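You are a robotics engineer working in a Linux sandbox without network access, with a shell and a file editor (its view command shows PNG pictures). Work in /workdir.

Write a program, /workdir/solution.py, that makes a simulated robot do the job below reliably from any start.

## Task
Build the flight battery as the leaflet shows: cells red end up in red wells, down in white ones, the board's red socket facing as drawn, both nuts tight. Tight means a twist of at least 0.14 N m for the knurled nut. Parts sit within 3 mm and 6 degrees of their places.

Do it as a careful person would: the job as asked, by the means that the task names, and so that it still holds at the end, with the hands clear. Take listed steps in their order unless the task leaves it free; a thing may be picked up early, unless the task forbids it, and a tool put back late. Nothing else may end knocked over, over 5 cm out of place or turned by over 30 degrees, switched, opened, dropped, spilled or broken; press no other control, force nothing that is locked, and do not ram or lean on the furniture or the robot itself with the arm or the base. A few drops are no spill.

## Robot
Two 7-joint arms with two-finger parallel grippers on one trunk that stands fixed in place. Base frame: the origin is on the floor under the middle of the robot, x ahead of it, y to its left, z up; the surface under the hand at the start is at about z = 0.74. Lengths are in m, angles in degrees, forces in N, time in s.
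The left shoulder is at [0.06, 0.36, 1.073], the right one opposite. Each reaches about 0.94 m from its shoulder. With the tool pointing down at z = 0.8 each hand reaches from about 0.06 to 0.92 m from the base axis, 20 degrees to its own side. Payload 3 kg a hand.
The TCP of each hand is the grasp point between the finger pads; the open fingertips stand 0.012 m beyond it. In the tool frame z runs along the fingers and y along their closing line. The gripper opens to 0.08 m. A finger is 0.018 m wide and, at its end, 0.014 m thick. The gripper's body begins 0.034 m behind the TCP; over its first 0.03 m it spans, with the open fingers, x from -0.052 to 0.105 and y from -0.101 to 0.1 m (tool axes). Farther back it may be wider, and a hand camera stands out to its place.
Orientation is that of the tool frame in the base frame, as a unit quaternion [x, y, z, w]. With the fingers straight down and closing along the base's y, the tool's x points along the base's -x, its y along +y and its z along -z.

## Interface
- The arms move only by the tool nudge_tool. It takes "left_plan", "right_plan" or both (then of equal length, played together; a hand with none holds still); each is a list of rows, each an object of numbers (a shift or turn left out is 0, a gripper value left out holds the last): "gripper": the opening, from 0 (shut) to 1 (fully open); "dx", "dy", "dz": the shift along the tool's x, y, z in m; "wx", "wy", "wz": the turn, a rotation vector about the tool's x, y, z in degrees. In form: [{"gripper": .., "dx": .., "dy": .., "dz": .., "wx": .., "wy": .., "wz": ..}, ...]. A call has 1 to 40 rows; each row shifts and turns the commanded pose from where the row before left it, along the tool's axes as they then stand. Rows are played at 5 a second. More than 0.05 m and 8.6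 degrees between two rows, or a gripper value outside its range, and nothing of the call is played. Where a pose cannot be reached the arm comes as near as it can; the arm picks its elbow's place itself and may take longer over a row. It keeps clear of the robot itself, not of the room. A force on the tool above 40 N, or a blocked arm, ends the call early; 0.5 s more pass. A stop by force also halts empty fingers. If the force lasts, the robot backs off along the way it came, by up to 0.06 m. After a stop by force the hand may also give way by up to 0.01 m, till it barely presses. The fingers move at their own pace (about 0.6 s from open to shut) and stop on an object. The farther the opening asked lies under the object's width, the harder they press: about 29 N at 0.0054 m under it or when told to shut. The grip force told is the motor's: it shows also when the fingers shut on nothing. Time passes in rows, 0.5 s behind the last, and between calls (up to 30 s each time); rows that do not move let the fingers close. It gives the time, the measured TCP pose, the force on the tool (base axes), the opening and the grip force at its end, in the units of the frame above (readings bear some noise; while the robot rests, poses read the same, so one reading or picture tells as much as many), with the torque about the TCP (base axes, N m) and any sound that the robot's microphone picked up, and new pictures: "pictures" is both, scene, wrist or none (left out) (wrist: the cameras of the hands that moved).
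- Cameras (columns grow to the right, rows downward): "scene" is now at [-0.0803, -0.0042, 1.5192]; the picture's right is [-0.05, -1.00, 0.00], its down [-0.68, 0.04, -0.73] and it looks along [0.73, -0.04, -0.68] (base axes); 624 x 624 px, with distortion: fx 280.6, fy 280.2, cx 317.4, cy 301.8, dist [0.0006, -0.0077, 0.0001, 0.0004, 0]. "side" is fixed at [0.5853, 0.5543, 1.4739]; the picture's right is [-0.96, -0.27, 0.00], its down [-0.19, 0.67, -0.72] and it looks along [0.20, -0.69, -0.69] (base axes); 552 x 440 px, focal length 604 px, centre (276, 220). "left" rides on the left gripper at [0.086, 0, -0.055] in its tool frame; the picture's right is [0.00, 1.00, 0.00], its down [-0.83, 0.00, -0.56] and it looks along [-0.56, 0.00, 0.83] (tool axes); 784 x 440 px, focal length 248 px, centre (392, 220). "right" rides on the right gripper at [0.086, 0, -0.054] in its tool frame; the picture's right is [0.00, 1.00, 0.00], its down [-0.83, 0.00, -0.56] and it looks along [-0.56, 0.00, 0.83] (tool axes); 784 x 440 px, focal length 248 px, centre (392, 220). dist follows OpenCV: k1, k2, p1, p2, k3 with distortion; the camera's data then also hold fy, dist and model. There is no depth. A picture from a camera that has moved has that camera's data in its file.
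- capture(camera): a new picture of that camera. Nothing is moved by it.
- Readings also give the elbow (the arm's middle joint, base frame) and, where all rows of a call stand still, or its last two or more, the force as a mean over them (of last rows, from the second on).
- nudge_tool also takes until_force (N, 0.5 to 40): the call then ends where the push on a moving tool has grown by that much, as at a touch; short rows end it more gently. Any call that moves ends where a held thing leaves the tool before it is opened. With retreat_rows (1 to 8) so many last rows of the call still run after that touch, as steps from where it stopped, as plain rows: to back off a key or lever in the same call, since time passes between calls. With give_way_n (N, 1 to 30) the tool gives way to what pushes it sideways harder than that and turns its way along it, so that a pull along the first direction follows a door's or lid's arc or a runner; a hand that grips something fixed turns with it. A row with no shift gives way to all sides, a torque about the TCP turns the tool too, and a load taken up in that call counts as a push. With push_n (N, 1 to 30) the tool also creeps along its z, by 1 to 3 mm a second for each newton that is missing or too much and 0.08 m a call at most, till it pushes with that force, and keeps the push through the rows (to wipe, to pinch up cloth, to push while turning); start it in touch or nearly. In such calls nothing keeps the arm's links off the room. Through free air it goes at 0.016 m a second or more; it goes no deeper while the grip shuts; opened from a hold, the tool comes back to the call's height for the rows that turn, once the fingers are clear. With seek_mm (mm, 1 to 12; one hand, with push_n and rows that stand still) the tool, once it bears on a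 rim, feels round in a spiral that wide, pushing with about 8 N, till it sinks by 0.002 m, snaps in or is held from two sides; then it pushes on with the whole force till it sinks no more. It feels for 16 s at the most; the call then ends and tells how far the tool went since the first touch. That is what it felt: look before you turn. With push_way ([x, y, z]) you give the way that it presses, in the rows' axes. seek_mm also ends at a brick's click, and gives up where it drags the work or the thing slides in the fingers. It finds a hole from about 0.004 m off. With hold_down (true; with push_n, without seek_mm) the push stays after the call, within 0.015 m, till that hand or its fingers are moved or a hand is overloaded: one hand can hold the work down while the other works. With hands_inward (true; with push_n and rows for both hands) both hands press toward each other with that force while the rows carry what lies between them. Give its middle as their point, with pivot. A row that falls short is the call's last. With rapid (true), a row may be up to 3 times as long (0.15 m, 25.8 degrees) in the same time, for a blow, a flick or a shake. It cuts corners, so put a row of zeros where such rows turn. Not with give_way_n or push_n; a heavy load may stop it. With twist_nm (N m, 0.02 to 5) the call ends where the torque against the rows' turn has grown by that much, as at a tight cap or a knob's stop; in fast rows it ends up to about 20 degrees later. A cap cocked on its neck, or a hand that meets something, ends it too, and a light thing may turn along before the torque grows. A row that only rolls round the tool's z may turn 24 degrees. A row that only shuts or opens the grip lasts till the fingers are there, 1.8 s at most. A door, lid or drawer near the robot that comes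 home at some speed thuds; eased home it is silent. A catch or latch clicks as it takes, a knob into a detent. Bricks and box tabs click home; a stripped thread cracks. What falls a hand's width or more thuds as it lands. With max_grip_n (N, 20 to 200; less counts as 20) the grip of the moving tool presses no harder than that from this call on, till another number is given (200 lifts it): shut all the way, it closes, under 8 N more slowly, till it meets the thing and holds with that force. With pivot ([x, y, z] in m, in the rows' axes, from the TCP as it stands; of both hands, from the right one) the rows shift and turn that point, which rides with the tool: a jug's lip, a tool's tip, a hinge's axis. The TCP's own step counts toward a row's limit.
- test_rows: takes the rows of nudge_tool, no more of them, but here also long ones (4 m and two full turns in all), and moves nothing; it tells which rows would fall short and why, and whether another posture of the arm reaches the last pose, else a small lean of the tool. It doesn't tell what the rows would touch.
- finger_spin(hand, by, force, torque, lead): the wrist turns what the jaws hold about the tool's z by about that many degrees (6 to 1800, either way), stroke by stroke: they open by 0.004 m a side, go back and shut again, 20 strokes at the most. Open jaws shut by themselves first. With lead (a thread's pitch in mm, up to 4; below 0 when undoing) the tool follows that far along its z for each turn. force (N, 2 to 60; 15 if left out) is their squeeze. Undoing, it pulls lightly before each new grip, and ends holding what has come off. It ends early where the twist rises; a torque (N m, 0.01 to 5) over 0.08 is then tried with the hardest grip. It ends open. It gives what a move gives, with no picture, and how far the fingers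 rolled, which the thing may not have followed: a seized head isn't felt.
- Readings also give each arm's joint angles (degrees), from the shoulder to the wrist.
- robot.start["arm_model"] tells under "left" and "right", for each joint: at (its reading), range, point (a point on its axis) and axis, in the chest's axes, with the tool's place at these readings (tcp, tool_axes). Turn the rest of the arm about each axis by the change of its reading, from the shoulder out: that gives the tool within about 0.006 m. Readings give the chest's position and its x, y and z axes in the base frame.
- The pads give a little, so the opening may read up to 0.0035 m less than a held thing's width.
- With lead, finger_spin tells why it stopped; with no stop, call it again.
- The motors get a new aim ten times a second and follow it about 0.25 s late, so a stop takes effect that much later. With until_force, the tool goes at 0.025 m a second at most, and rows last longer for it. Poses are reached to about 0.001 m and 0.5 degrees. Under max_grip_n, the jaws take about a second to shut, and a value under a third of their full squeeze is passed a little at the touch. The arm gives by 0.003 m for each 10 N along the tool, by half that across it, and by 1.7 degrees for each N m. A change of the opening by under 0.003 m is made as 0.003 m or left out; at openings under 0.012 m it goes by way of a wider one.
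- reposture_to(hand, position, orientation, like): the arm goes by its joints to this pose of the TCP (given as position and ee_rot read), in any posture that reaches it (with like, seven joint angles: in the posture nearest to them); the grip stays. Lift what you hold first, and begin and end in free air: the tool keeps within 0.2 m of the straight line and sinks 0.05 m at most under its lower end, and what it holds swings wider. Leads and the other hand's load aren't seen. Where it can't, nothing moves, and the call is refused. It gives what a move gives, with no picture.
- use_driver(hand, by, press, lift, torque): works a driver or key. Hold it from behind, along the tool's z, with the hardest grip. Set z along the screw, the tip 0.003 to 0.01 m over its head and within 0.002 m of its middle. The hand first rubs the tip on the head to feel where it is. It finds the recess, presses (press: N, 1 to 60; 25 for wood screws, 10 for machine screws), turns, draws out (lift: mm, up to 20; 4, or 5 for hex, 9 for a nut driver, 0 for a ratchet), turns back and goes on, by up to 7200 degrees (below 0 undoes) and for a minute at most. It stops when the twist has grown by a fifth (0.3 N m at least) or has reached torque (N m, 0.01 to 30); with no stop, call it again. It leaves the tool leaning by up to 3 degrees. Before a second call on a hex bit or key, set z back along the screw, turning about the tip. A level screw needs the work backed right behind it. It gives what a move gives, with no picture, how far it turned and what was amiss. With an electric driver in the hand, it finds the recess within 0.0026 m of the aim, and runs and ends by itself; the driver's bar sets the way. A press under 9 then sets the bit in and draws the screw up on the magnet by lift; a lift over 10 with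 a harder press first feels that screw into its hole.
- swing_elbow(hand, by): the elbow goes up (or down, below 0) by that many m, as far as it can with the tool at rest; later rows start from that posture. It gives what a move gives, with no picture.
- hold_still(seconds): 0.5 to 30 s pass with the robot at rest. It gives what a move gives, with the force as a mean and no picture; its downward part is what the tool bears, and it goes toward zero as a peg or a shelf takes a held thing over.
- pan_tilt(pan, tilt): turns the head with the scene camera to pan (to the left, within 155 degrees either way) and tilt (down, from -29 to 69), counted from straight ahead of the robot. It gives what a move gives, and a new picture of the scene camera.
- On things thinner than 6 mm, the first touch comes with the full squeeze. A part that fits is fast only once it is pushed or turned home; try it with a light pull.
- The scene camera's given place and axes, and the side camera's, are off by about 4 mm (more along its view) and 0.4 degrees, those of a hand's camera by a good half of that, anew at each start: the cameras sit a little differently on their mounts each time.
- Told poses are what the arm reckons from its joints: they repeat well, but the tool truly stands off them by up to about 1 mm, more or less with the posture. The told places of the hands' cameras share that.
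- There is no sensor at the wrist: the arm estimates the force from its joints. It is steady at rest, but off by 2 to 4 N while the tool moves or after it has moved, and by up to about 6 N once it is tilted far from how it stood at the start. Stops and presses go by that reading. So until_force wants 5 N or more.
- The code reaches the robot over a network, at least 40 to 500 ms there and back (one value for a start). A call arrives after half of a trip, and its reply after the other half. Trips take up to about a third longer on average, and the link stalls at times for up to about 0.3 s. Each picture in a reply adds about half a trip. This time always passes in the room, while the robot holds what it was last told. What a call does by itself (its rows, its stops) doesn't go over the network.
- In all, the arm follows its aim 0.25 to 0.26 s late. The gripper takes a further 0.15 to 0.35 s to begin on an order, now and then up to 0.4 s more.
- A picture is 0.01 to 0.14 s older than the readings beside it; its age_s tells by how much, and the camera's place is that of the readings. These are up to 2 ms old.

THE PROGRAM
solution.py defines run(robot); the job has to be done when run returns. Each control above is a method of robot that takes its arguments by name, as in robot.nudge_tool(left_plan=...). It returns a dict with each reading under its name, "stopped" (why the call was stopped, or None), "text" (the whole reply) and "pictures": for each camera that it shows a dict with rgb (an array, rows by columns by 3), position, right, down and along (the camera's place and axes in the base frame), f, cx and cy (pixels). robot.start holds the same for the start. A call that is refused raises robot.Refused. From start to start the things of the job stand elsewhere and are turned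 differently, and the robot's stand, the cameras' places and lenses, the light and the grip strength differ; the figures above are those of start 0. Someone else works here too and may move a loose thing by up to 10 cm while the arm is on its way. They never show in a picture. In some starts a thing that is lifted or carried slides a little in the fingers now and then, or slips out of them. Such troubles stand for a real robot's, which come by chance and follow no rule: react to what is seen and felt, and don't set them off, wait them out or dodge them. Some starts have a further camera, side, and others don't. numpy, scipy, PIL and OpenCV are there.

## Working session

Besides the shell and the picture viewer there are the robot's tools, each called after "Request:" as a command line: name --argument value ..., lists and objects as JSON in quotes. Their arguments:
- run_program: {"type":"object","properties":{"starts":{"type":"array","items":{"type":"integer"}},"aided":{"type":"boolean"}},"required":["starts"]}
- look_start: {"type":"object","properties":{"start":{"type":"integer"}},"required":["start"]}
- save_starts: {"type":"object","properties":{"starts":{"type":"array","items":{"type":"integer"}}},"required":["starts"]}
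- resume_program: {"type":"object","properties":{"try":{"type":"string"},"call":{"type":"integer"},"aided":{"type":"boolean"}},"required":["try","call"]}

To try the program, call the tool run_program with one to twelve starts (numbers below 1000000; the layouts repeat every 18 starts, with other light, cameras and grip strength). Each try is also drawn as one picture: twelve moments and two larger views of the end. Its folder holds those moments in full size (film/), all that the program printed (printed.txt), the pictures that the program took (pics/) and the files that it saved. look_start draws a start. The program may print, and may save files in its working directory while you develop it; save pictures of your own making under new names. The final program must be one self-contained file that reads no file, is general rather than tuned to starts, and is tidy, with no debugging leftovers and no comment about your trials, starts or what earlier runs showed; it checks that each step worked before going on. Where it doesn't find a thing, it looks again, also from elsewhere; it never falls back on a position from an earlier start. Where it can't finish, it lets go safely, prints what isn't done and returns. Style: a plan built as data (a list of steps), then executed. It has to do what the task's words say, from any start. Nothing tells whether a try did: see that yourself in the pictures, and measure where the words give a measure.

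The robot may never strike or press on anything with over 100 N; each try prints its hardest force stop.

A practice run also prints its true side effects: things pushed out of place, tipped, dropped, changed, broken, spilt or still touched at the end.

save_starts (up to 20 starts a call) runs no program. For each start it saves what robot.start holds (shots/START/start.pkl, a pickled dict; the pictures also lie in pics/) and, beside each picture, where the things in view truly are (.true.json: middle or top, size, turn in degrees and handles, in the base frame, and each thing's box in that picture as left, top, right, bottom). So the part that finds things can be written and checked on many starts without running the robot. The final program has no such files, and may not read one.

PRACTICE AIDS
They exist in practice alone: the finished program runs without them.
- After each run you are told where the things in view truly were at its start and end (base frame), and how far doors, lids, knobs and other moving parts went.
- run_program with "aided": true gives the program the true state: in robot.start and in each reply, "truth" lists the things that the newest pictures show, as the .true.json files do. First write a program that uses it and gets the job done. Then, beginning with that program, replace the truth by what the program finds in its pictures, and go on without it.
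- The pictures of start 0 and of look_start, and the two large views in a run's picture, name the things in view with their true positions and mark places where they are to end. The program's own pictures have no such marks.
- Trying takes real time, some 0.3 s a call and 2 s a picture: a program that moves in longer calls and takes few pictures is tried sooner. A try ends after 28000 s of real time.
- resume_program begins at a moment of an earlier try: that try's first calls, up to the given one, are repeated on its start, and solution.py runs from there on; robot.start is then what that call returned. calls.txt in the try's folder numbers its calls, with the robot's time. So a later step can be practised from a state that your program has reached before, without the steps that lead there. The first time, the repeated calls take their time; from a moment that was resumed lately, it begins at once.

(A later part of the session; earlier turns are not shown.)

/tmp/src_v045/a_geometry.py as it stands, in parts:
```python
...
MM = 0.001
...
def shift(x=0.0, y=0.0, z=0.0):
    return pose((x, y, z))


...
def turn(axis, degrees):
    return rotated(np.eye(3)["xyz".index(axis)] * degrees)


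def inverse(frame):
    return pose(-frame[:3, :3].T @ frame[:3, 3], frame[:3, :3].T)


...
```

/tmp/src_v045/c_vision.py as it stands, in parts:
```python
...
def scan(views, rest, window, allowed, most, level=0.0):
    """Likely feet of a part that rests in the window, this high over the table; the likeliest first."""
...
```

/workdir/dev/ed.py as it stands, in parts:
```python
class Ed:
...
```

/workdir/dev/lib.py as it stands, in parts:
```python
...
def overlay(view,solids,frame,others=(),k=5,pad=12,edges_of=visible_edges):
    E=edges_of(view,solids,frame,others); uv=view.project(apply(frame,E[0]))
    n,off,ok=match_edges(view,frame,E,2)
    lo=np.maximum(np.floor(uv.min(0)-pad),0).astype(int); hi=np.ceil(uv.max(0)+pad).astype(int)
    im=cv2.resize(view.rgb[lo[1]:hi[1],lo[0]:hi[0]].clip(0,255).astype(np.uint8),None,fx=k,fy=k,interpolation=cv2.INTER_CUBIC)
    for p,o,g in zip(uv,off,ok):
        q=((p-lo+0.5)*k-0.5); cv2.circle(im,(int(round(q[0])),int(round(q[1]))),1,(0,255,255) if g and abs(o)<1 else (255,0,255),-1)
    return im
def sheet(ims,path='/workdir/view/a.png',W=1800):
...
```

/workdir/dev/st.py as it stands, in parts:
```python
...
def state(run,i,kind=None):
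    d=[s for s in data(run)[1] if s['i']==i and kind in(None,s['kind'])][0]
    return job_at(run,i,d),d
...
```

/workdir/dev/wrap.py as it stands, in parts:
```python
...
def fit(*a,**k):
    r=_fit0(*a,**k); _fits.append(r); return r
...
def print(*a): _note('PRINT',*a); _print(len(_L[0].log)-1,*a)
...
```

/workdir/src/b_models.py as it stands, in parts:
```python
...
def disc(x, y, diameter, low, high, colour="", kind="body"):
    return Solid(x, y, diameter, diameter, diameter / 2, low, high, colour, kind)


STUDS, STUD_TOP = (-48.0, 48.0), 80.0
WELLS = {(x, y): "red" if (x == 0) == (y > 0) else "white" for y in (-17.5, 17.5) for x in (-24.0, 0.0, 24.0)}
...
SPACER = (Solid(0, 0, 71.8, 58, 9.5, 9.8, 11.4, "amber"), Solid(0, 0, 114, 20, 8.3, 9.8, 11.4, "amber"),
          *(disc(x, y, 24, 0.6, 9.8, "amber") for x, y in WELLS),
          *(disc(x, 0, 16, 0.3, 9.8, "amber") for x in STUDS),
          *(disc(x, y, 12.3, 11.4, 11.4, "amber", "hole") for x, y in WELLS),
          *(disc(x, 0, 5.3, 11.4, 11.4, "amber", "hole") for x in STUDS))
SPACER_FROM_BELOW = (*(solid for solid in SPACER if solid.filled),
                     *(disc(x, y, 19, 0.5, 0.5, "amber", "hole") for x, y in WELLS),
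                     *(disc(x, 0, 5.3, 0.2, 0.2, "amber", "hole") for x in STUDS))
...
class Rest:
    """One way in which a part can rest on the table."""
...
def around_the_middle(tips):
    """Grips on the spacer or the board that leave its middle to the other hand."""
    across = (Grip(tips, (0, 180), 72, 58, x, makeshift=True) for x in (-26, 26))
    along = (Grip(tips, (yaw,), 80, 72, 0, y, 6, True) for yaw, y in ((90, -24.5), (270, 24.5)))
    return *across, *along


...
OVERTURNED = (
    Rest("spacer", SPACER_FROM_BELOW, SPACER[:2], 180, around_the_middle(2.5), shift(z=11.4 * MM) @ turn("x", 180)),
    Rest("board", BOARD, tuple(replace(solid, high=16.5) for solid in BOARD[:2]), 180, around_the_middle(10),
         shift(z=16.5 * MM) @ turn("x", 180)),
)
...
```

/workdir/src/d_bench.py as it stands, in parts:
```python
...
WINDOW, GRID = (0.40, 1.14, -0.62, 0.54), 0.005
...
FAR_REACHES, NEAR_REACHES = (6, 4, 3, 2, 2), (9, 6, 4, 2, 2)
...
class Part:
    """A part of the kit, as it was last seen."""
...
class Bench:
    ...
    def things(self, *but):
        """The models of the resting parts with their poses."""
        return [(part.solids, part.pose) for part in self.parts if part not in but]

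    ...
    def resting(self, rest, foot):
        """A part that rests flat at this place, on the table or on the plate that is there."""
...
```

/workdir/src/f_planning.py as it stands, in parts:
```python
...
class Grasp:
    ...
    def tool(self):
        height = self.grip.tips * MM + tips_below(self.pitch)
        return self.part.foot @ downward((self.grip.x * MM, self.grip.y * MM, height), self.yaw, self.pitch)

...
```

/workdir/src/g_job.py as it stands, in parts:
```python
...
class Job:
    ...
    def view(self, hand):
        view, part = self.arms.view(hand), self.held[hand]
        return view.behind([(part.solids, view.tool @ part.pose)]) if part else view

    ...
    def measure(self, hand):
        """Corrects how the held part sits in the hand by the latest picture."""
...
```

```bash
cd /workdir/dev; cat st.py lib.py e8.py build.sh wrap.py; cat t40.py; ls ../runs | tail -40
```

```text
"""rebuild the job at a logged state"""
from lib import *
import zlib
SEATS=[s.arguments[0] for s in PLAN if s.arguments and isinstance(s.arguments[0],Seat)]
_cache={}; ALLR=RESTS+(ON_RIM,)
def rundir(run): return sorted(glob.glob(f'/workdir/runs/{run}') or glob.glob(f'/workdir/runs/{run}*'))[-1]
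def data(run):
    if run not in _cache:
        d=rundir(run); name=d.split('/')[-1]
        _cache[run]=({e['i']:e for e in replies(name)},pickle.load(open(d+'/states.pkl','rb')),pickle.loads(zlib.decompress(open(d+'/jobs.pkl','rb').read())))
    return _cache[run]
def load(j,d):
    b=j.bench
    def P(t):
        if not t: return None
        p=Part(ALLR[t[0]],t[1].copy(),t[2],t[3])
        if t[4]: b.pack=p
        return p
    b.parts=[P(t) for t in d['parts']]; j.held={h:P(t) for h,t in d['held'].items()}; b.built=[]
    for k in d['built']: b.fill(SEATS[k])
    j.arms.mounts=dict(d['mounts']); j.arms.balances=dict(d['balances']); j.arms.calibrated=set(HANDS)
    b.sleeves=d['sleeves']; b.mapped=d['mapped']
    if 'heights' in d: b.heights=d['heights']; b.top=d['top']; b.normals,b.edges=square_edges(cv2.convexHull(cv2.findNonZero(b.top.astype(np.uint8)))[:,0,::-1]*GRID+WINDOW[::2])
def job_at(run,i,d=None):
    R,S,J=data(run); j=Job(FakeRobot(R[0]))
    full=[x for x in J if x['i']<=i][-1]; load(j,full)
    if d: load(j,d)
    if i in R:
        for h in HANDS:
            if h in R[i]['pictures']: rgb(R[i],h)
        j.arms.reply=R[i]
    return j
def state(run,i,kind=None):
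    d=[s for s in data(run)[1] if s['i']==i and kind in(None,s['kind'])][0]
    return job_at(run,i,d),d
def views_at(run,j,calls):
    R=data(run)[0]; V=[]
    for i in calls:
        if i in R:
            j.arms.reply=R[i]
            for h in HANDS:
                if h in R[i]['pictures']: rgb(R[i],h); V.append(j.arms.view(h))
    return V
def ri(p): return ALLR.index(p.rest) if p.rest in ALLR else 0
def listing(b): return ' '.join('%s%d%s(%.0f %.0f %.0f y%.0f %.2f)'%(p.name[:2],ri(p),'~'*p.askew,*p.pose[:3,3]*1000,heading(p.pose[:3,0]),p.quality) for p in b.parts)
import sys, glob
sys.path.insert(0,'/workdir/dev')
from data import *
import types
_src=''.join(open(f).read() for f in sorted(glob.glob('/workdir/src/[a-z]_*.py')))
open('/tmp/sol_all.py','w').write(_src)
sys.path.insert(0,'/tmp')
from sol_all import *
np.set_printoptions(suppress=True,precision=2,linewidth=200)
def tool_of(e,h): return pose(e[h+'_position'],Rotation.from_quat(e[h+'_ee_rot']).as_matrix())
def cam_of(c): return pose(c['position'],np.column_stack([c['right'],c['down'],c['along']]))
def wb(im):
    m=np.median(im[40:280,150:630].reshape(-1,3),0); return (m.mean()/m).astype(np.float32)
def overlay(view,solids,frame,others=(),k=5,pad=12,edges_of=visible_edges):
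    E=edges_of(view,solids,frame,others); uv=view.project(apply(frame,E[0]))
    n,off,ok=match_edges(view,frame,E,2)
    lo=np.maximum(np.floor(uv.min(0)-pad),0).astype(int); hi=np.ceil(uv.max(0)+pad).astype(int)
    im=cv2.resize(view.rgb[lo[1]:hi[1],lo[0]:hi[0]].clip(0,255).astype(np.uint8),None,fx=k,fy=k,interpolation=cv2.INTER_CUBIC)
    for p,o,g in zip(uv,off,ok):
        q=((p-lo+0.5)*k-0.5); cv2.circle(im,(int(round(q[0])),int(round(q[1]))),1,(0,255,255) if g and abs(o)<1 else (255,0,255),-1)
    return im
def sheet(ims,path='/workdir/view/a.png',W=1800):
    rows=[];cur=[];w=0
    for im in ims:
        if w+im.shape[1]>W and cur: rows.append(cur);cur=[];w=0
        cur.append(im);w+=im.shape[1]
    rows.append(cur)
    out=[]
    for r in rows:
        H=max(i.shape[0] for i in r); row=np.zeros((H,max(W,sum(i.shape[1] for i in r)),3),np.uint8); x=0
        for i in r: row[:i.shape[0],x:x+i.shape[1]]=i; x+=i.shape[1]
        out.append(row[:,:W])
    Image.fromarray(np.vstack(out)).save(path)
def show(T): return '%s yaw %.2f tilt %s'%(T[:3,3]*1000,heading(T[:3,0]),np.degrees(T[:2,2]))
def start_views(s):
    d=start(s); V=[]
    for h in HANDS:
        c=d['pictures'][h]; T=tool_of(d,h); M=inverse(T)@cam_of(c); bal=wb(c['rgb'])
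        M2=true_mount(View(c,T,M,d[h+'_gripper_width'],bal))
        V.append(View(c,T,M2,d[h+'_gripper_width'],bal)); V[-1].D=M2@inverse(M)
    return V
def start_truth(s):
    out={}
    for f in glob.glob(f'/workdir/shots/{s}/pics/*.true.json'):
        j=json.load(open(f))
        for v in j.values():
            if isinstance(v,list):
                for t in v:
                    if isinstance(t,dict) and 'centre' in t: out[(t['name'],tuple(t['centre']))]=t
    return list(out.values())
class FakeRobot:
    def __init__(s,start): s.start=start
def run_dir(start): return sorted(glob.glob(f'/workdir/runs/*_start{start}'))[-1].split('/')[-1]
def survey_views(s,cache={}):
    """calibrated views of the survey run of layout s"""
    R=replies(sorted(glob.glob(f'/workdir/runs/01[67]_start{36+s}'))[-1].split('/')[-1])
    for e in R:
        for h in HANDS:
            if h in e['pictures']: rgb(e,h)
    a=Arms(FakeRobot(R[0])); f=f'/tmp/mounts{s}.pkl'
    try: M=pickle.load(open(f,'rb'))
    except Exception:
        M={}
        for h in HANDS:
            M[h]=[]
            for e in R: a.reply=e; M[h].append(true_mount(a.view(h)))
        pickle.dump(M,open(f,'wb'))
    a.all_mounts=M; a.told=dict(a.mounts)
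    for h in HANDS:
        ms=[m for m in M[h] if m is not None]; a.mounts[h]=ms[0]
    V=[]
    for e in R[1:]:
        a.reply=e; V+=[a.view(h) for h in HANDS]
    return a,V,{(t['name'],tuple(t['centre'])):t for e in R for t in e.get('truth',[])}.values()
def _flip(job,name,x=26):
    keep=CATCHES[name]; part=job.bench.named(name)[0]
    CATCHES[name]=Grip(-8.9 if name=='spacer' else -6.5,(0,180),74,58,x)
    g=job.pick(name,part.pose,(0,180)); h=job.hand_over(g.hand); CATCHES[name]=keep
    job.let_go()
def _run(robot):
    job=Job(robot); carry_out(job,PLAN[0])
    for name in ('spacer','board'):
        try: _flip(job,name)
        except Setback as e: print('flip',name,e); job.let_go()
    job.survey(); _jobs.append(dict(_dump(job),step=1))
    for name in ('spacer','board'):
        for attempt in range(3):
            try:
                part=job.bench.named(name)
                if part and part[0].rest not in OVERTURNED and not attempt: print(name,'taken for upright')
                g=job.pick(name,raised(job.bench.pack.pose,0.06),(0,180))
                if g.part.rest in OVERTURNED: job.hand_over(g.hand)
                job.let_go(); job.survey(); break
            except Setback as e: print(name,e); job.let_go(); job.survey()
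#!/bin/sh
cd /workdir
if [ "$1" = final ]; then cat src/[a-z]_*.py > solution.py; else cat src/[a-z]_*.py dev/wrap.py > solution.py; [ -n "$1" ] && echo "$1" >> solution.py; fi
python3 -c "import solution"


# ---- dev wrapper
import pickle as _pk, time as _time, traceback as _tb, base64 as _b64, zlib as _zl
np.set_printoptions(suppress=True,precision=1,linewidth=200)
_notes=[]
def _show(T): return '%s y%.1f t%s'%(T[:3,3]*1000,heading(T[:3,0]),np.degrees(T[:2,2]))
class _Logger:
    def __init__(s,robot):
        s._r=robot; s.start=robot.start; s.Refused=robot.Refused; s.log=[]; s._keep('start',{},robot.start); s.hook=None
    def _keep(s,name,k,rep):
        e={a:b for a,b in rep.items() if a not in('pictures','arm_model')}
        e['pictures']={c:{a:b for a,b in p.items() if a!='rgb'} for c,p in rep.get('pictures',{}).items()}
        e['call']=name; e['args']=k; s.log.append(e)
        extra=[l for l in rep.get('text','').split('\n') if l and not l.startswith(('left_','right_','t:','chest','head','right joints','left joints','pictures','stopped in row'))]
        if extra and name!='start': _note('   text',' / '.join(extra)[:300])
    def __getattr__(s,name):
        f=getattr(s._r,name)
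        def g(**k):
            if s.hook: s.hook(name,k)
            rep=f(**k); s._keep(name,k,rep); return rep
        return g
_L=[None]
def _note(*a): _notes.append('%4d '%(len(_L[0].log)-1 if _L[0] else 0)+' '.join(map(str,a)))
_NAME={'base':'pack base','spacer':'cell spacer','board':'contact board','nut':'knurled nut','cell':'flight cell'}
def _truth(job,name,P):
    T=[t for t in job.arms.reply.get('truth',[]) if t['name']==_NAME[name]]
    if not T: return ''
    t=min(T,key=lambda t:np.linalg.norm(np.array(t['centre'])-P[:3,3]))
    return 'ERR %s foot %.1f yaw %s tilt %s'%((P[:2,3]-t['centre'][:2])*1000,(P[2,3]-t['foot_top_z'][0])*1000-(32.5 if name=='cell' else 0),t['yaw'],t['tilt'])
_SEATS=[s.arguments[0] for s in PLAN if s.arguments and isinstance(s.arguments[0],Seat)]
_RESTS=RESTS+(ON_RIM,)+OVERTURNED
def _ri(p): return _RESTS.index(p.rest) if p.rest in _RESTS else 0
def _dump(j,full=True):
    b=j.bench; D=lambda p:p and (_ri(p),p.pose.copy(),p.quality,p.askew,p is b.pack)
    d=dict(i=len(_L[0].log)-1,parts=[D(p) for p in b.parts],held={h:D(p) for h,p in j.held.items()},built=[_SEATS.index(s) for s in b.built],
           mounts=dict(j.arms.mounts),balances=dict(j.arms.balances),sleeves=b.sleeves,mapped=b.mapped)
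    if full: d.update(heights=b.heights,top=b.top,normals=b.normals,edges=b.edges)
    return d
def _load(j,d):
    b=j.bench
    def P(t):
        if not t: return None
        p=Part(_RESTS[t[0]],t[1].copy(),t[2],t[3])
        if t[4]: b.pack=p
        return p
    b.parts=[P(t) for t in d['parts']]; j.held={h:P(t) for h,t in d['held'].items()}
    for k in d['built']: b.fill(_SEATS[k])
    j.strokes=dict.fromkeys(STUDS,0); j.turned=dict.fromkeys(STUDS,0); j.arms.mounts=dict(d['mounts']); j.arms.balances=dict(d['balances']); j.arms.calibrated=set(HANDS)
    b.sleeves=d['sleeves']; b.mapped=d['mapped']
    if 'heights' in d: b.heights=d['heights']; b.top=d['top']; b.normals,b.edges=square_edges(cv2.convexHull(cv2.findNonZero(b.top.astype(np.uint8)))[:,0,::-1]*GRID+WINDOW[::2])
_states=[]; _jobs=[]; _fits=[]
_fit0=fit
def fit(*a,**k):
    r=_fit0(*a,**k); _fits.append(r); return r
def _wrap(name,after):
    f=getattr(Job,name)
    def g(self,*a,**k):
        _fits.clear(); before=None; res='raised'
        if name in('locate','measure','seated'):
            part=a[0] if name=='locate' else self.held[a[0]] if name=='measure' else self.bench.pack; before=part.pose.copy()
            d=_dump(self,False); d.update(kind=name,hand=a[1] if name=='locate' else a[0],part=self.bench.parts.index(part) if part in self.bench.parts else None,seat=_SEATS.index(a[1]) if name=='seated' else None); _states.append(d)
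        try: res=f(self,*a,**k); return res
        finally:
            try: after(self,before,res,*a,**k)
            except Exception as e: _note('note failed',name,repr(e))
    setattr(Job,name,g)
def _q(b=None):
    if not _fits: return 'q-'
    b=b or max(_fits,key=lambda f:f.quality); return 'q%.2f n%d/%d'%(b.quality,b.count,len(_fits))
_wrap('locate',lambda j,b,r,part,hand:_note('  locate',part.name,_q(),'ASKEW'*part.askew,_show(part.pose),'moved',(part.pose-b)[:3,3]*1000,_truth(j,part.name,part.pose)))
_wrap('measure',lambda j,b,r,hand:_note('  measure',hand[0],j.held[hand].name,_q(),j.held[hand].pose[:3,3]*1000,'moved',(j.held[hand].pose-b)[:3,3]*1000,rotation_between(b,j.held[hand].pose),'z %.1f'%((j.arms.tool(hand)@j.held[hand].pose)[2,3]*1000),_truth(j,j.held[hand].name,j.arms.tool(hand)@j.held[hand].pose)))
_wrap('seated',lambda j,b,r,hand,seat:_note('  seated',seat.name,r,_q(_sf(seat)),(_sf(seat).pose-j.bench.pack.pose@seat.place)[:3,3]*1000))
def _sf(seat): return max(_fits[-3 if seat.thread else -1:],key=lambda f:f.quality)
_wrap('approach',lambda j,b,r,g:_note(' grasp',g.hand,g.part.name,_ri(g.part),'x',g.grip.x,'w',g.grip.width,'tips',g.grip.tips,'yaw',g.yaw,'pitch',g.pitch))
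_wrap('take',lambda j,b,r,hand,*a:_note(' took w %.1f'%(j.arms.opening(hand)*1000),'N',j.arms.reply[hand+'_grasp_force']))
_wrap('survey',lambda j,b,r:_note(' survey missing',j.bench.missing(),' '.join('%s%d%s(%.0f %.0f %.0f %.2f)'%(p.name[:2],_ri(p),'~'*p.askew,*p.pose[:3,3]*1000,p.quality) for p in j.bench.parts)))
def _mv(j,b,r,hand,*way,**k):
    if 'until_force' in k: _note('   guarded',hand[0],'stop' if j.arms.reply['stopped'] else 'free','off',(j.arms.tool(hand)-way[-1])[:3,3]*1000,'F',j.arms.reply[hand+'_contact_force'])
_wrap('move',_mv)
_DROP=dict(p=0,rng=None,left=None,most=4,names=('cell','nut','spacer','board','base'),rows=(3,16))
_take=Job.take
def _tk(j,hand,part,tool):
    _take(j,hand,part,tool); D=_DROP
    if D['rng'] is None: D['rng']=np.random.default_rng(int(abs(j.arms.robot.start['left_position'][0]*1e5)+abs(j.arms.robot.start['t']*10))+D.get('seed',0))
    p=D['p'].get(part.name,0) if isinstance(D['p'],dict) else D['p']
    D['left']=int(D['rng'].integers(*D['rows'])) if D['most']>0 and D['rng'].random()<p else None; D['hand']=hand
Job.take=_tk
_play=Arms.play
def _pl(a,plans,look=False,**o):
    D=_DROP; h=D.get('hand')
    if D['left'] is not None and list(plans)==[h]:
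        rows=plans[h]
        if any('gripper' in r for r in rows): D['left']=None
        elif len(rows)>D['left']:
            k=D['left']; D['left']=None; D['most']-=1; w=a.opening(h)
            _play(a,{h:rows[:k]+[jaws(min(w+0.006,0.08)),STILL,STILL,jaws(0)]}); _note('DROP at',a.tool(h)[:3,3]*1000)
            a.reply['stopped']='the thing has left the tool'; return True
        else: D['left']-=len(rows)
    return _play(a,plans,look,**o)
Arms.play=_pl
_carry=carry_out
def carry_out(job,step):
    _note('STEP',step.name,'t',job.arms.reply['t'],'real %.0f'%(_time.time()-_t0))
    _jobs.append(dict(_dump(job),step=PLAN.index(step)))
    return _carry(job,step)
_print=print
def print(*a): _note('PRINT',*a); _print(len(_L[0].log)-1,*a)
_run=run
def run(robot):
    global _t0
    _t0=_time.time(); _L[0]=_Logger(robot)
    try: _run(_L[0])
    except Exception: _print(_tb.format_exc()[-900:])
    finally:
        _pk.dump(_L[0].log,open('log.pkl','wb')); _pk.dump(_states,open('states.pkl','wb')); open('jobs.pkl','wb').write(_zl.compress(_pk.dumps(_jobs))); open('notes.txt','w').write('\n'.join(_notes)+'\n')
"""re-read the surveys after setbacks; compare with truth.  t40.py RUNPREFIX[:call] ..."""
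from st import *
import time
NAME={'base':'pack base','spacer':'cell spacer','board':'contact board','nut':'knurled nut','cell':'flight cell'}
def surveys(run):
    N=open(rundir(run)+'/notes.txt').read().split('\n'); out=[]; last=None
    for l in N:
        if ' PRINT ' in l: last=(int(l.split()[0]),l.split(':')[-1])
        if ' survey ' in l and last: out.append((last[0],int(l.split()[0]),last[1])); last=None
    return out
def reread(run,a,b):
    R,S,J=data(run); prev=[s for s in S if s['i']<=a]; full=[x for x in J if x['i']<=a][-1]
    j=job_at(run,a,prev[-1] if prev and prev[-1]['i']>=full['i'] else None)
    calls=[i for i in range(a+1,b+1) if i in R and len(R[i]['pictures'])==2]
    V=views_at(run,j,calls[:3]); j.bench.read(V)
    if j.bench.missing() and calls[3:]: V=views_at(run,j,calls); j.bench.read(V)
    T={(t['name'],tuple(t['centre'])):t for i in calls for t in R[i].get('truth',[])}
    return j,V,list(T.values())
def centre(p):
    h={'base':40,'spacer':5.7,'board':8.2,'nut':6.5,'cell':0}[p.name]; return apply(p.pose,(0,0,h*MM))
def report(j,T):
    b=j.bench; out=[]; seats=[apply(b.pack.pose,s.place[:3,3]) for s in b.built]
    for p in b.parts:
        ts=[t for t in T if t['name']==NAME[p.name]]
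        if not ts:
            if p.askew or ri(p)==3: out.append('?%s%d%s q%.2f %s'%(p.name[:2],ri(p),'~'*p.askew,p.quality,(p.pose[:3,3]*1000).round()))
            continue
        t=min(ts,key=lambda t:np.linalg.norm(t['centre']-centre(p))); e=(centre(p)-t['centre'])*1000; t['hit']=1
        tilt=np.degrees(np.arccos(p.pose[2,2].clip(-1,1)))
        if np.linalg.norm(e)>7 or abs(tilt-t['tilt'])>6 or p.askew or t['tilt'] not in(0,1,179,180): out.append('%s%s%d%s q%.2f e%s tilt %.0f/%d'%('BAD '*bool(np.linalg.norm(e)>7 or abs(tilt-t['tilt'])>10),p.name[:2],ri(p),'~'*p.askew,p.quality,e.round(0),tilt,t['tilt']))
    if b.missing(): out.append('MISSING %s'%b.missing())
    return ' | '.join(out)
def cases(args):
    for a in args:
        pre,_,call=a.partition(':')
        for d in sorted(glob.glob('/workdir/runs/%s%s'%(pre,'' if call else '*'))):
            run=d.split('/')[-1]
            for s in surveys(run):
                if (str(s[0])==call if call else 'slipped' in s[2]): yield run,s
if __name__=='__main__':
    for run,(a,b,why) in cases(sys.argv[1:]):
        t=time.time(); j,V,T=reread(run,a,b); print(run,a,len(V),'%.0fs'%(time.time()-t),report(j,T),flush=True)
036_start125
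036_start126
036_start127
036_start128
036_start129
036_start130
037_start120
037_start123
037_start131
037_start132
037_start133
037_start134
037_start135
037_start136
037_start137
037_start138
037_start139
037_start140
038_start139
039_start139
040_start139
041_start139
042_start139
043_start139
044_start139
045_start200
045_start201
045_start202
045_start203
045_start204
045_start205
045_start206
045_start207
045_start208
045_start209
045_start210
045_start211
046_start2
046_start3
046_start7
```

```bash
cd /workdir/dev; sed -i 's/ALLR=RESTS+(ON_RIM,)$/ALLR=RESTS+(ON_RIM,)+OVERTURNED/' st.py; grep -n "measure" ../runs/046_start*/notes.txt | cut -c1-200
cat > t66.py <<'E'
from st import *
ims=[]
for run,i in (('046_start3',57),('046_start2',47),('046_start7',57)):
    j,d=state(run,i,'measure'); h=d['hand']; v=j.arms.view(h); p=j.held[h]
    j.measure(h)
    r=fit([v],p.solids,v.tool@p.pose,(1,1,1,1,1,1),j.bench.things(),NEAR_REACHES)
    print(run,r.quality,r.count)
    ims.append(overlay(v,p.solids,v.tool@p.pose,k=3,pad=20))
sheet(ims)
E
python3 t66.py
```

```text
../runs/046_start2/notes.txt:6:  12   measure r spacer q0.68 n187/6 [ 6.2 -0.  15.4] moved [-0.7 -0.1  0.1] [0.  0.5 0.1] z 950.3 ERR [0.3 5.1] foot 29.3 yaw 180.0 tilt 90
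../runs/046_start2/notes.txt:19:  47   measure l spacer q0.48 n154/6 [25.9  0.1  4.1] moved [0.2 0.1 0.6] [ 0.  -0.1  0.2] z 950.3 ERR [0.4 4.6] foot 29.3 yaw -180.0 tilt 90
../runs/046_start3/notes.txt:6:  12   measure r spacer q0.80 n218/6 [ 0.  0. 14.] moved [-0.1  0.1  0.2] [-0.  0. -0.] z 949.5 ERR [0.4 6.2] foot 29.5 yaw 0.0 tilt 90
../runs/046_start3/notes.txt:14:  32   measure r board q0.86 n179/1 [ 0.4  0.1 16.8] moved [ 0.2  0.  -0.3] [0.1 0.1 0.1] z 950.1 ERR [0.3 8.3] foot 61.1 yaw 179.0 tilt 90
../runs/046_start3/notes.txt:23:  57   measure r spacer q0.47 n147/6 [-26.6  -0.1   3.8] moved [-0.7 -0.   0.1] [-0.2  0.7  0.1] z 950.9 ERR [ 0.1 -5. ] foot 28.9 yaw 180.0 tilt 90
../runs/046_start3/notes.txt:32:  82   measure l board q0.80 n78/1 [-26.2  -0.1   3.8] moved [-0.1 -0.  -0. ] [ 0.  -0.1 -0.7] z 949.8 ERR [-0.1  8.4] foot 29.8 yaw -180.0 tilt 90
../runs/046_start7/notes.txt:6:  12   measure r spacer q0.73 n200/6 [-0.7 -0.  14.6] moved [-0.3  0.   0.1] [ 0.   0.  -0.1] z 950.5 
../runs/046_start7/notes.txt:14:  32   measure r board q0.73 n143/6 [ 0.2  0.2 16.9] moved [ 0.2  0.1 -0. ] [-0.4  0.1  0.3] z 949.4 
../runs/046_start7/notes.txt:23:  57   measure r spacer q0.51 n163/6 [26.5 -0.1  3.6] moved [0.1 0.  0.4] [-0.2  1.   0.1] z 950.4 
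../runs/046_start7/notes.txt:32:  82   measure r board q0.68 n76/6 [25.9 -0.   4.1] moved [ 0.1  0.  -0.5] [-0.1  0.3  0.4] z 950.3 
046_start3 0.45307443365695793 140
046_start2 0.4716981132075472 150
046_start7 0.4952978056426332 158
```

View /workdir/view/a.png

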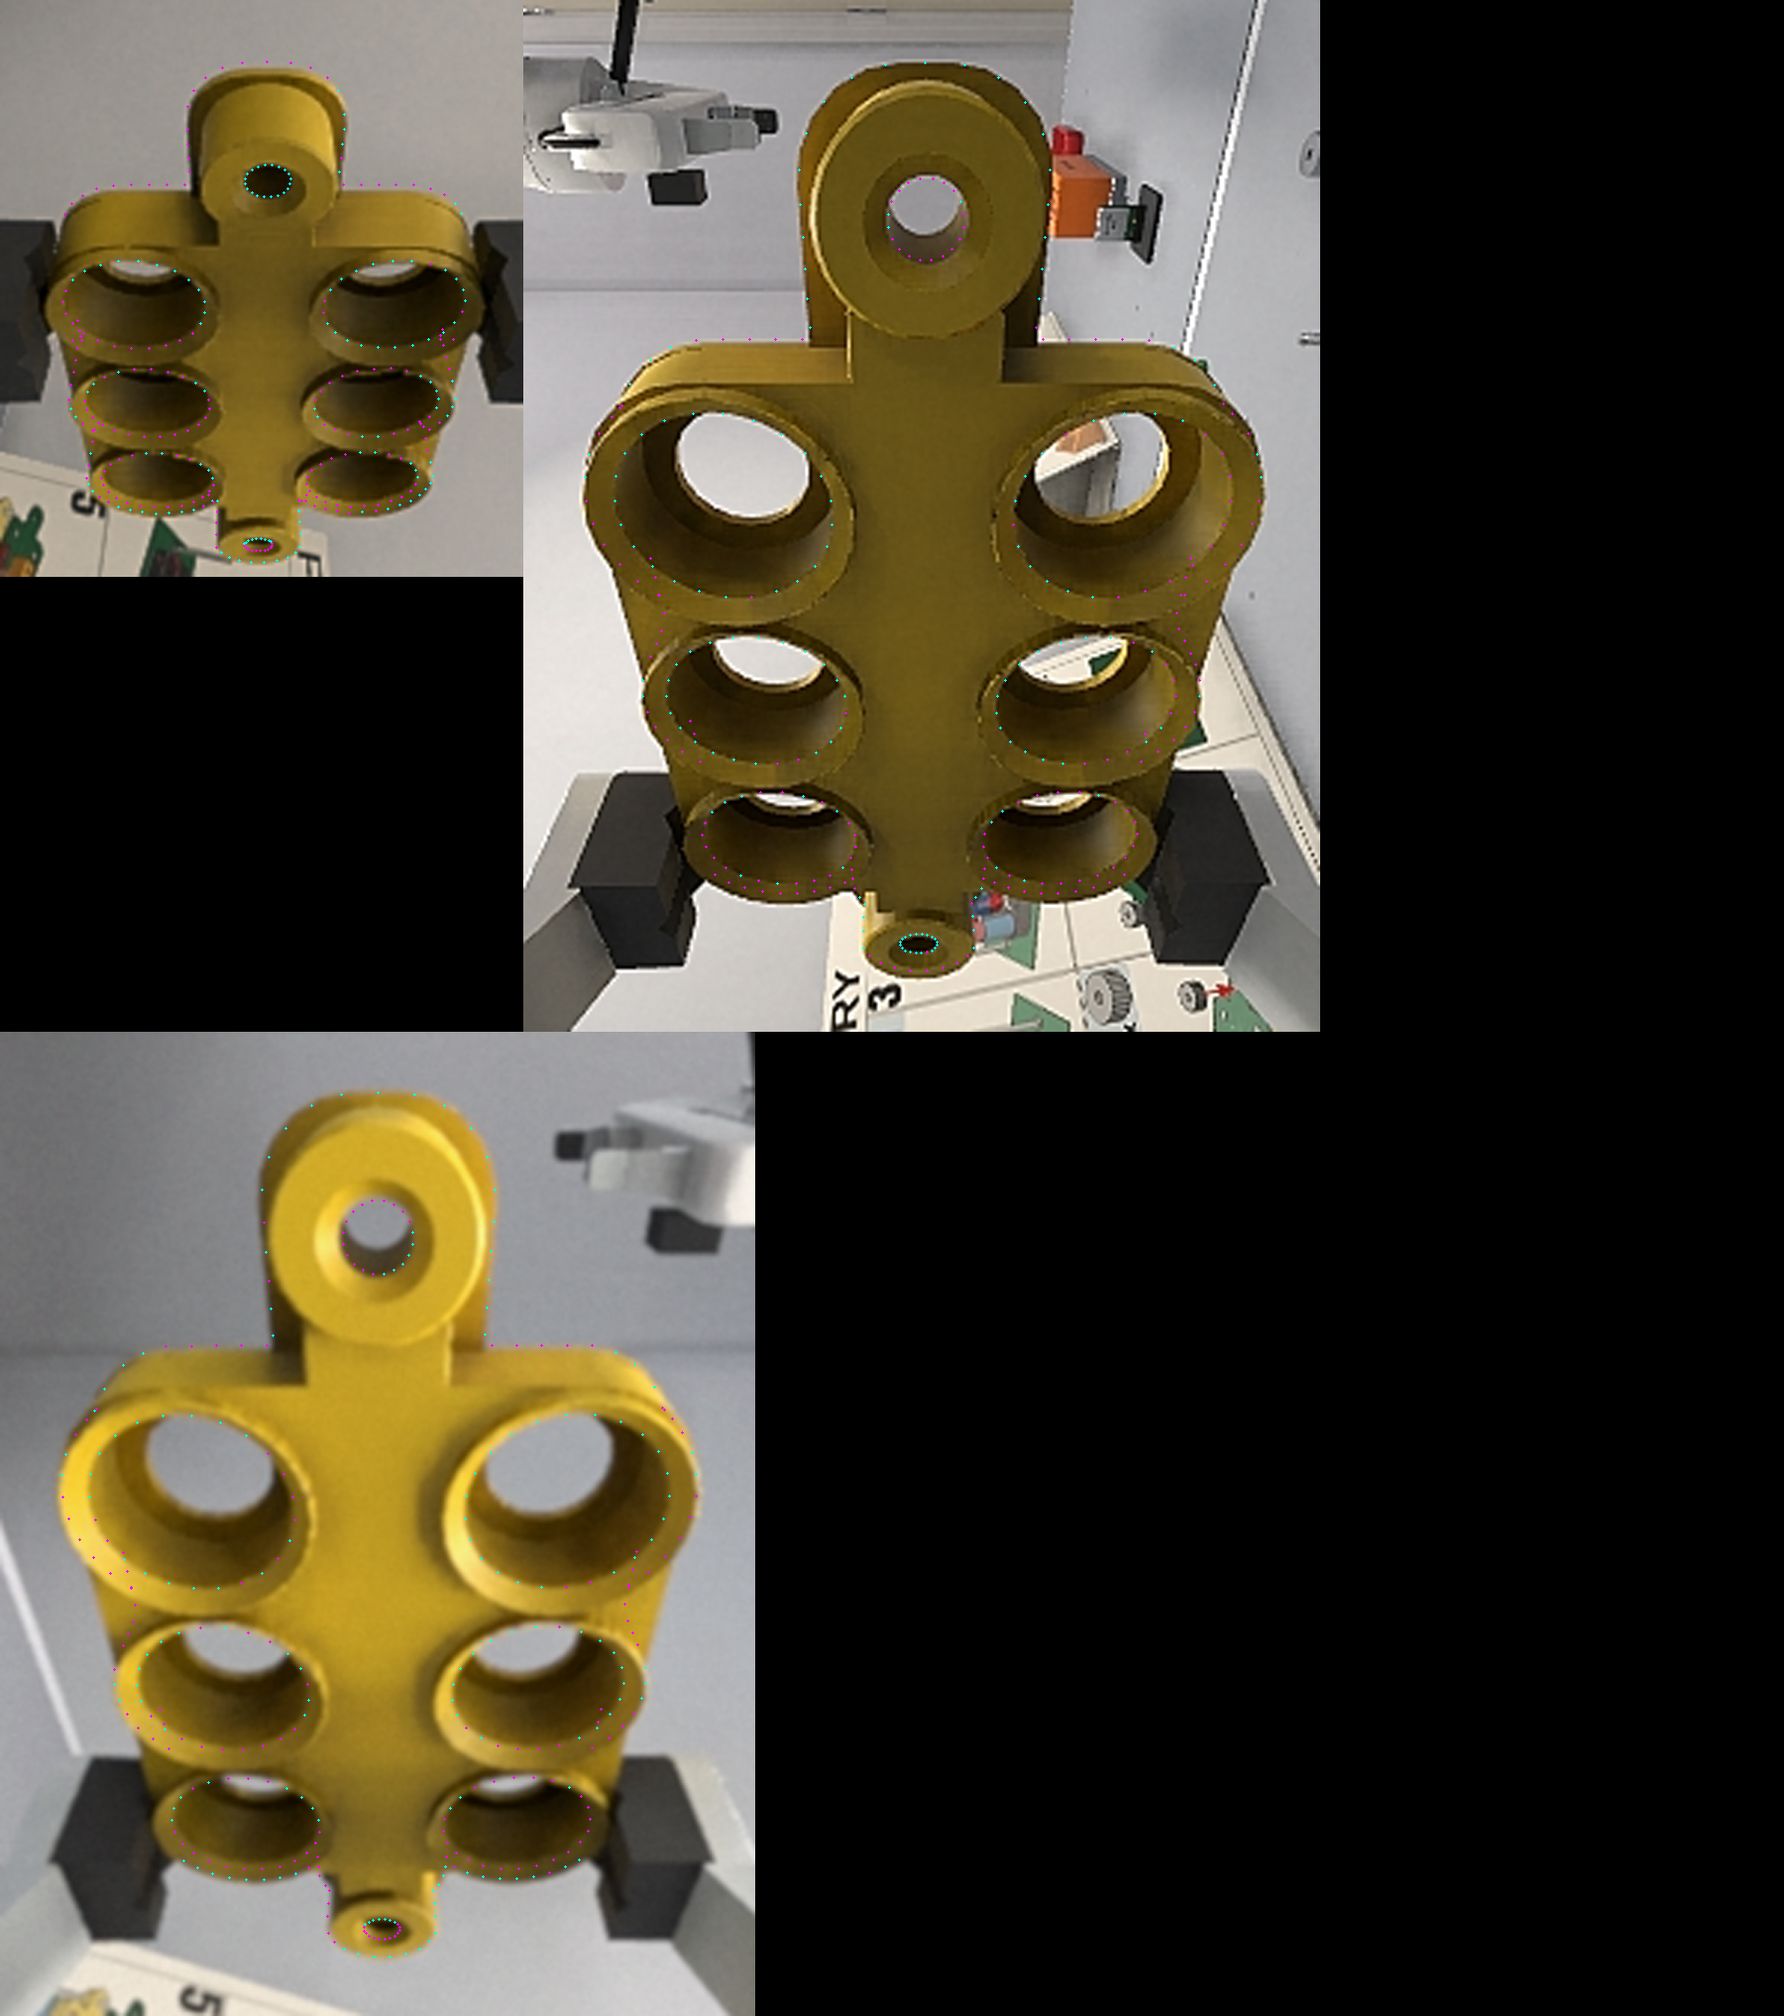

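```bash
cd /workdir/dev; cat > t67.py <<'E'
from st import *
filled=tuple(s for s in SPACER if s.filled)
def var(zb,d=19,stud=True):
    f=(SPACER[0],SPACER[1],*(disc(x,y,24,zb,9.8,'') for x,y in WELLS),*(disc(x,0,16,zb,9.8,'') for x in STUDS))
    return f
V={'now':SPACER_FROM_BELOW,'sil':filled,
   'sil+stud':(*filled,*(disc(x,0,9,0.2,0.2,'amber','hole') for x in STUDS)),
   'b20':(*filled,*(disc(x,y,20,0.5,0.5,'amber','hole') for x,y in WELLS)),
   'b22':(*filled,*(disc(x,y,22,0.5,0.5,'amber','hole') for x,y in WELLS)),
   'plate':(SPACER[0],SPACER[1],*(disc(x,y,12.3,9.7,9.7,'amber','hole') for x,y in WELLS)),
   }
for run,i in (('046_start3',57),('046_start2',47),('046_start7',57)):
    out=[]
    for n,m in V.items():
        j,d=state(run,i,'measure'); h=d['hand']; v=j.arms.view(h); p=j.held[h]
        r=fit([v],m,v.tool@p.pose,(2,1,2,2,2,2),j.bench.things(),NEAR_REACHES)
        out.append('%s %.2f %d %s'%(n,r.quality,r.count,(inverse(v.tool)@r.pose)[:3,3]*1000))
    print(run,' | '.join(out))
E
python3 t67.py; grep -n "survey" ../runs/046_start*/notes.txt | cut -c1-60 | head -30; grep -n "locate spacer" ../runs/046_start*/notes.txt | cut -c1-200
```

```text
046_start3 now 0.47 144 [-27.71  -0.02   4.56] | sil 0.65 79 [-27.26   0.06   3.51] | sil+stud 0.57 92 [-26.85  -0.29   3.14] | b20 0.42 112 [-27.68  -0.     3.86] | b22 0.40 113 [-26.06   0.05   2.47] | plate 0.19 43 [-28.07   0.67   4.87]
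046_start2 now 0.47 150 [25.93  0.1   4.11] | sil 0.63 84 [25.89  0.08  3.09] | sil+stud 0.54 94 [25.9   0.11  3.07] | b20 0.38 106 [25.89 -0.03  3.24] | b22 0.33 98 [25.89  0.06  2.94] | plate 0.37 87 [25.84  0.06  4.16]
046_start7 now 0.50 158 [26.49 -0.04  3.69] | sil 0.59 82 [26.36 -0.13  3.04] | sil+stud 0.56 100 [26.36 -0.22  3.01] | b20 0.39 109 [26.39  0.47  3.54] | b22 0.35 105 [26.38  0.07  2.72] | plate 0.41 94 [26.27 -0.02  3.55]
../runs/046_start2/notes.txt:14:  40  survey missing [] ba0(
../runs/046_start2/notes.txt:23:  65  survey missing [] ba0(
../runs/046_start2/notes.txt:30:  80  survey missing [] ba0(
../runs/046_start3/notes.txt:18:  50  survey missing [] ba0(
../runs/046_start3/notes.txt:27:  75  survey missing [] ba0(
../runs/046_start3/notes.txt:36:  99  survey missing [] ba0(
../runs/046_start7/notes.txt:18:  50  survey missing [] ba0(
../runs/046_start7/notes.txt:27:  75  survey missing [] ba0(
../runs/046_start7/notes.txt:36: 100  survey missing [] ba0(
../runs/046_start2/notes.txt:2:   7   locate spacer q0.93 n288/1  [797.5 -17.1 739.9] y84.2 t[0. 0.] moved [ 1.7 -0.4 -0.1] ERR [ 0.5 -1.1] foot -0.1 yaw -96.0 tilt 0
../runs/046_start2/notes.txt:15:  42   locate spacer q0.81 n281/1  [630.6 136.6 750.9] y90.5 t[0. 0.] moved [ 0.9  0.5 -0.5] 
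../runs/046_start3/notes.txt:2:   7   locate spacer q0.94 n290/1  [ 813.7 -314.1  740.1] y125.0 t[ 0. -0.] moved [-0.2  0.2  0.2] ERR [ 0.7 -0.1] foot 0.1 yaw 125.0 tilt 0
../runs/046_start3/notes.txt:19:  52   locate spacer q0.77 n266/1  [630.3 -75.2 751.2] y89.6 t[0. 0.] moved [-1.  -1.6 -0.2] ERR [ 0.3 -0.2] foot 11.2 yaw -90.0 tilt 180
../runs/046_start7/notes.txt:2:   7   locate spacer q0.87 n272/1  [ 743.2 -199.7  739.7] y65.7 t[0. 0.] moved [ 0.2  0.6 -0.3] 
../runs/046_start7/notes.txt:19:  52   locate spacer q0.70 n236/1  [645.5  15.  751. ] y89.9 t[ 0. -0.] moved [ 1.9 -1.8 -0.4] 
```

```bash
cd /workdir/dev; cat ed.py resume.py n.sh; python3 - <<'E'
from ed import Ed
b=Ed('b')
b('''    Rest("spacer", SPACER_FROM_BELOW, SPACER[:2], 180, around_the_middle(2.5), shift(z=11.4 * MM) @ turn("x", 180)),
''','''    Rest("spacer", SPACER_FROM_BELOW, SPACER[:2], 180, around_the_middle(2.5),
         shift(z=11.4 * MM) @ turn("x", 180)),
''')
d=Ed('d')
d('''            allowed = functools.partial(self.at, likely)
            overturned = [way for way in OVERTURNED if way.name == rest.name]
            guesses = [self.resting(way, foot) for way in overturned for foot in scan(views, way, WINDOW, allowed, 2)]
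            guesses += [Part(way, foot @ way.lie, askew=True) for way in (rest, *overturned)
                        for level in (5, 12, 22, 45, 73) for foot in scan(views, way, WINDOW, allowed, 2, level * MM)]
''','''            feet = functools.partial(scan, views, window=WINDOW, allowed=functools.partial(self.at, likely), most=2)
            overturned = [way for way in OVERTURNED if way.name == rest.name]
            guesses = [self.resting(way, foot) for way in overturned for foot in feet(way)]
            guesses += [Part(way, foot @ way.lie, askew=True) for way in (rest, *overturned)
                        for level in (5, 12, 22, 45, 73) for foot in feet(way, level=level * MM)]
''')
f=Ed('f')
f('''    """Both hands' poses at which a held part, its axis level, goes from one to the other and is thus turned over."""''',
'''    """Both hands' poses at which a held part, its axis level, goes from one to the other and so is turned over."""''')
E
awk 'length>115 {print FILENAME": "FNR": "length}' ../src/*.py; grep -n "PRINT\|STEP" ../runs/046_start2/notes.txt | head -3; ls ../runs/045_start200
```

```text
class Ed:
    def __init__(s,name):
        import glob
        s.p=glob.glob('/workdir/src/%s_*.py'%name)[0] if len(name)==1 else name; s.s=open(s.p).read()
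    def __call__(s,a,b):
        assert s.s.count(a)==1,(s.s.count(a),a)
        s.s=s.s.replace(a,b); open(s.p,'w').write(s.s); return s
"""resume.py RUN CALL exp.py : builds solution.py that loads the job's state at that call and runs experiment(job)"""
import sys,glob,pickle,zlib,base64
run,call,exp=sys.argv[1],int(sys.argv[2]),sys.argv[3]
d=sorted(glob.glob(f'/workdir/runs/{run}'))[-1]
J=pickle.loads(zlib.decompress(open(d+'/jobs.pkl','rb').read())); S=pickle.load(open(d+'/states.pkl','rb'))
full=dict([x for x in J if x['i']<=call][-1]); later=[s for s in S if full['i']<s['i']<=call]
if later: full.update(later[-1])
print('state of call',full['i'],'step',full['step'])
src=''.join(open(f).read() for f in sorted(glob.glob('/workdir/src/[a-z]_*.py')))+open('wrap.py').read()
src+='\n_STATE=_pk.loads(_zl.decompress(_b64.b64decode(%r)))\n'%base64.b64encode(zlib.compress(pickle.dumps(full)))
src+='''
def _run(robot):
    job=Job.__new__(Job); job.arms=Arms.__new__(Arms); job.arms.robot=robot; job.arms.reply=robot.start
    job.bench=Bench(); _load(job,_STATE); _jobs.append(dict(_dump(job),step=_STATE['step']))
    experiment(job)
def steps(job,*numbers):
    for n in numbers:
        if not carry_out(job,PLAN[n]): print('FAILED',PLAN[n].name); return False
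    return True
'''+open(exp).read()
open('/workdir/solution.py','w').write(src)
#!/bin/sh
awk -v a=$2 -v b=$3 '$1>=a && $1<=b' /workdir/runs/$1/notes.txt | grep -v "guarded . free" | cut -c1-${4:-180}
../src/d_bench.py: 240: 116
1:   0 STEP find the parts t 0.0 real 0
13:  32 PRINT flip board the fingers missed the board
24:  65 PRINT board taken for upright
calls.txt
film
film.png
pics
printed.txt
solution.py
```

```bash
cd /workdir/dev; python3 - <<'E'
from ed import Ed
d=Ed('d')
d('''            feet = functools.partial(scan, views, window=WINDOW, allowed=functools.partial(self.at, likely), most=2)
''','''            allowed = functools.partial(self.at, likely)
            feet = functools.partial(scan, views, window=WINDOW, allowed=allowed, most=2)
''')
E
awk 'length>115 {print FILENAME": "FNR": "length}' ../src/*.py; ./build.sh; cat ../runs/045_start200/printed.txt ../runs/045_start201/printed.txt
```

```text
cell red end up in the well at (-24, -17.5): the cell slipped out of the left hand
cell red end up in the well at (24, -17.5): the cell slipped out of the left hand
cell red end down in the well at (24, 17.5): the cell has to be set down and taken anew
cell red end down in the well at (24, 17.5): the fingers missed the cell
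cell red end down in the well at (24, 17.5): the cell slipped out of the right hand
cell red end down in the well at (24, 17.5): the cell slipped out of the right hand
spacer: the spacer slipped out of the right hand
spacer: the spacer is not where it was
spacer: the spacer is not where it was
spacer: the spacer is not where it was
spacer: the spacer is not where it was
spacer: the spacer is not where it was
spacer: the spacer is not where it was
spacer: the spacer is not where it was
spacer: the spacer is not where it was
spacer: the spacer is not where it was
Not done: spacer; board; screw nut 1 on; screw nut 2 on; turn nut 1 down to the board; tighten nut 2; tighten nut 1; hands clear
cell red end down in the well at (0, -17.5): the cell doesn't go home
cell red end down in the well at (-24, 17.5): the cell doesn't go home
spacer: the spacer slipped out of the right hand
The flight battery is built.
```

Request:
run_program --starts '[200,201]'

```text
start 200: the program ran to its end; ended at 670 s after 325 calls; force stops 0; side effects: none; picture: runs/047_start200/film.png
truly, at the start (base frame, m): pack base middle [0.631, -0.038, 0.78], turned 138.0 degrees; flight cell middle [0.752, 0.134, 0.776], turned -69.0 degrees; flight cell middle [0.767, 0.095, 0.776], turned -19.0 degrees; flight cell middle [0.791, 0.15, 0.776], turned 31.0 degrees; flight cell middle [0.806, 0.11, 0.776], turned 81.0 degrees; flight cell middle [0.83, 0.165, 0.776], turned 131.0 degrees; flight cell middle [0.846, 0.126, 0.776], turned -179.0 degrees; cell spacer middle [0.797, -0.016, 0.746], turned -96.0 degrees; contact board middle [0.737, -0.311, 0.748], turned 10.0 degrees; knurled nut middle [0.631, -0.238, 0.746], turned -96.0 degrees; knurled nut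 middle [0.579, -0.236, 0.746], turned -33.0 degrees; receiver middle [0.72, -0.525, 0.767], turned -90.0 degrees; card holder middle [0.72, -0.525, 0.747], turned -90.0 degrees; cell holder middle [0.799, 0.13, 0.748], turned -69.0 degrees
truly, at the end (base frame, m): pack base middle [0.63, -0.002, 0.78], turned 93.0 degrees; flight cell middle [0.646, 0.022, 0.777], turned -98.0 degrees; flight cell middle [0.647, -0.001, 0.777], turned -45.0 degrees; flight cell middle [0.649, -0.025, 0.777], turned 65.0 degrees; flight cell middle [0.613, -0.003, 0.777], turned 11.0 degrees; flight cell middle [0.614, -0.027, 0.777], turned 74.0 degrees; flight cell middle [0.612, 0.021, 0.777], turned -88.0 degrees; cell spacer middle [0.63, -0.003, 0.806], turned -87.0 degrees; contact board middle [0.63, -0.003, 0.82], turned 93.0 degrees; knurled nut middle [0.628, 0.046, 0.82], turned -92.0 degrees; knurled nut middle [0.632, -0.05, 0.82], turned -75.0 degrees; receiver middle [0.72, -0.525, 0.767], turned -90.0 degrees; card holder middle [0.72, -0.525, 0.747], turned -90.0 degrees; timer cover middle [0.725, -0.7, 0.78], turned -90.0 degrees
325 The flight battery is built.

start 201: the program ran to its end; ended at 889 s after 387 calls; force stops 0; side effects: none; picture: runs/047_start201/film.png
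truly, at the start (base frame, m): pack base middle [0.787, -0.146, 0.78], turned 11.0 degrees; flight cell middle [0.559, 0.038, 0.772], turned 50.0 degrees; flight cell middle [0.744, 0.13, 0.776], turned -53.0 degrees; flight cell middle [0.795, 0.161, 0.776], turned -3.0 degrees; flight cell middle [0.785, 0.121, 0.776], turned 47.0 degrees; flight cell middle [0.835, 0.152, 0.776], turned 97.0 degrees; flight cell middle [0.826, 0.111, 0.776], turned 147.0 degrees; cell spacer middle [0.813, -0.314, 0.746], turned 125.0 degrees; contact board middle [0.734, 0.022, 0.748], turned -169.0 degrees; knurled nut middle [0.617, -0.196, 0.746], turned -105.0 degrees; knurled nut middle [0.66, -0.261, 0.746], turned 164.0 degrees; cell holder middle [0.79, 0.141, 0.748], turned -103.0 degrees; receiver middle [0.72, -0.525, 0.767], turned -90.0 degrees
truly, at the end (base frame, m): pack base middle [0.712, -0.119, 0.78], turned -65.0 degrees; flight cell middle [0.686, -0.105, 0.777], turned 75.0 degrees; flight cell middle [0.696, -0.126, 0.777], turned -59.0 degrees; flight cell middle [0.706, -0.148, 0.777], turned -9.0 degrees; flight cell middle [0.738, -0.133, 0.777], turned 29.0 degrees; flight cell middle [0.718, -0.09, 0.777], turned 77.0 degrees; flight cell middle [0.728, -0.111, 0.777], turned 142.0 degrees; cell spacer middle [0.712, -0.119, 0.805], turned 115.0 degrees; contact board middle [0.712, -0.119, 0.82], turned -65.0 degrees; knurled nut middle [0.692, -0.075, 0.82], turned -107.0 degrees; knurled nut middle [0.732, -0.163, 0.819], turned 26.0 degrees; receiver middle [0.72, -0.525, 0.767], turned -90.0 degrees; card holder middle [0.72, -0.525, 0.747], turned -90.0 degrees; timer cover middle [0.725, -0.7, 0.78], turned -90.0 degrees
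12 set up the base: the base slipped out of the right hand
30 set up the base: the base has moved
68 cell red end up in the well at (0, 17.5): the cell slipped out of the left hand
129 cell red end down in the well at (24, 17.5): the left hand can't put the cell in as it holds it
387 The flight battery is built.
```

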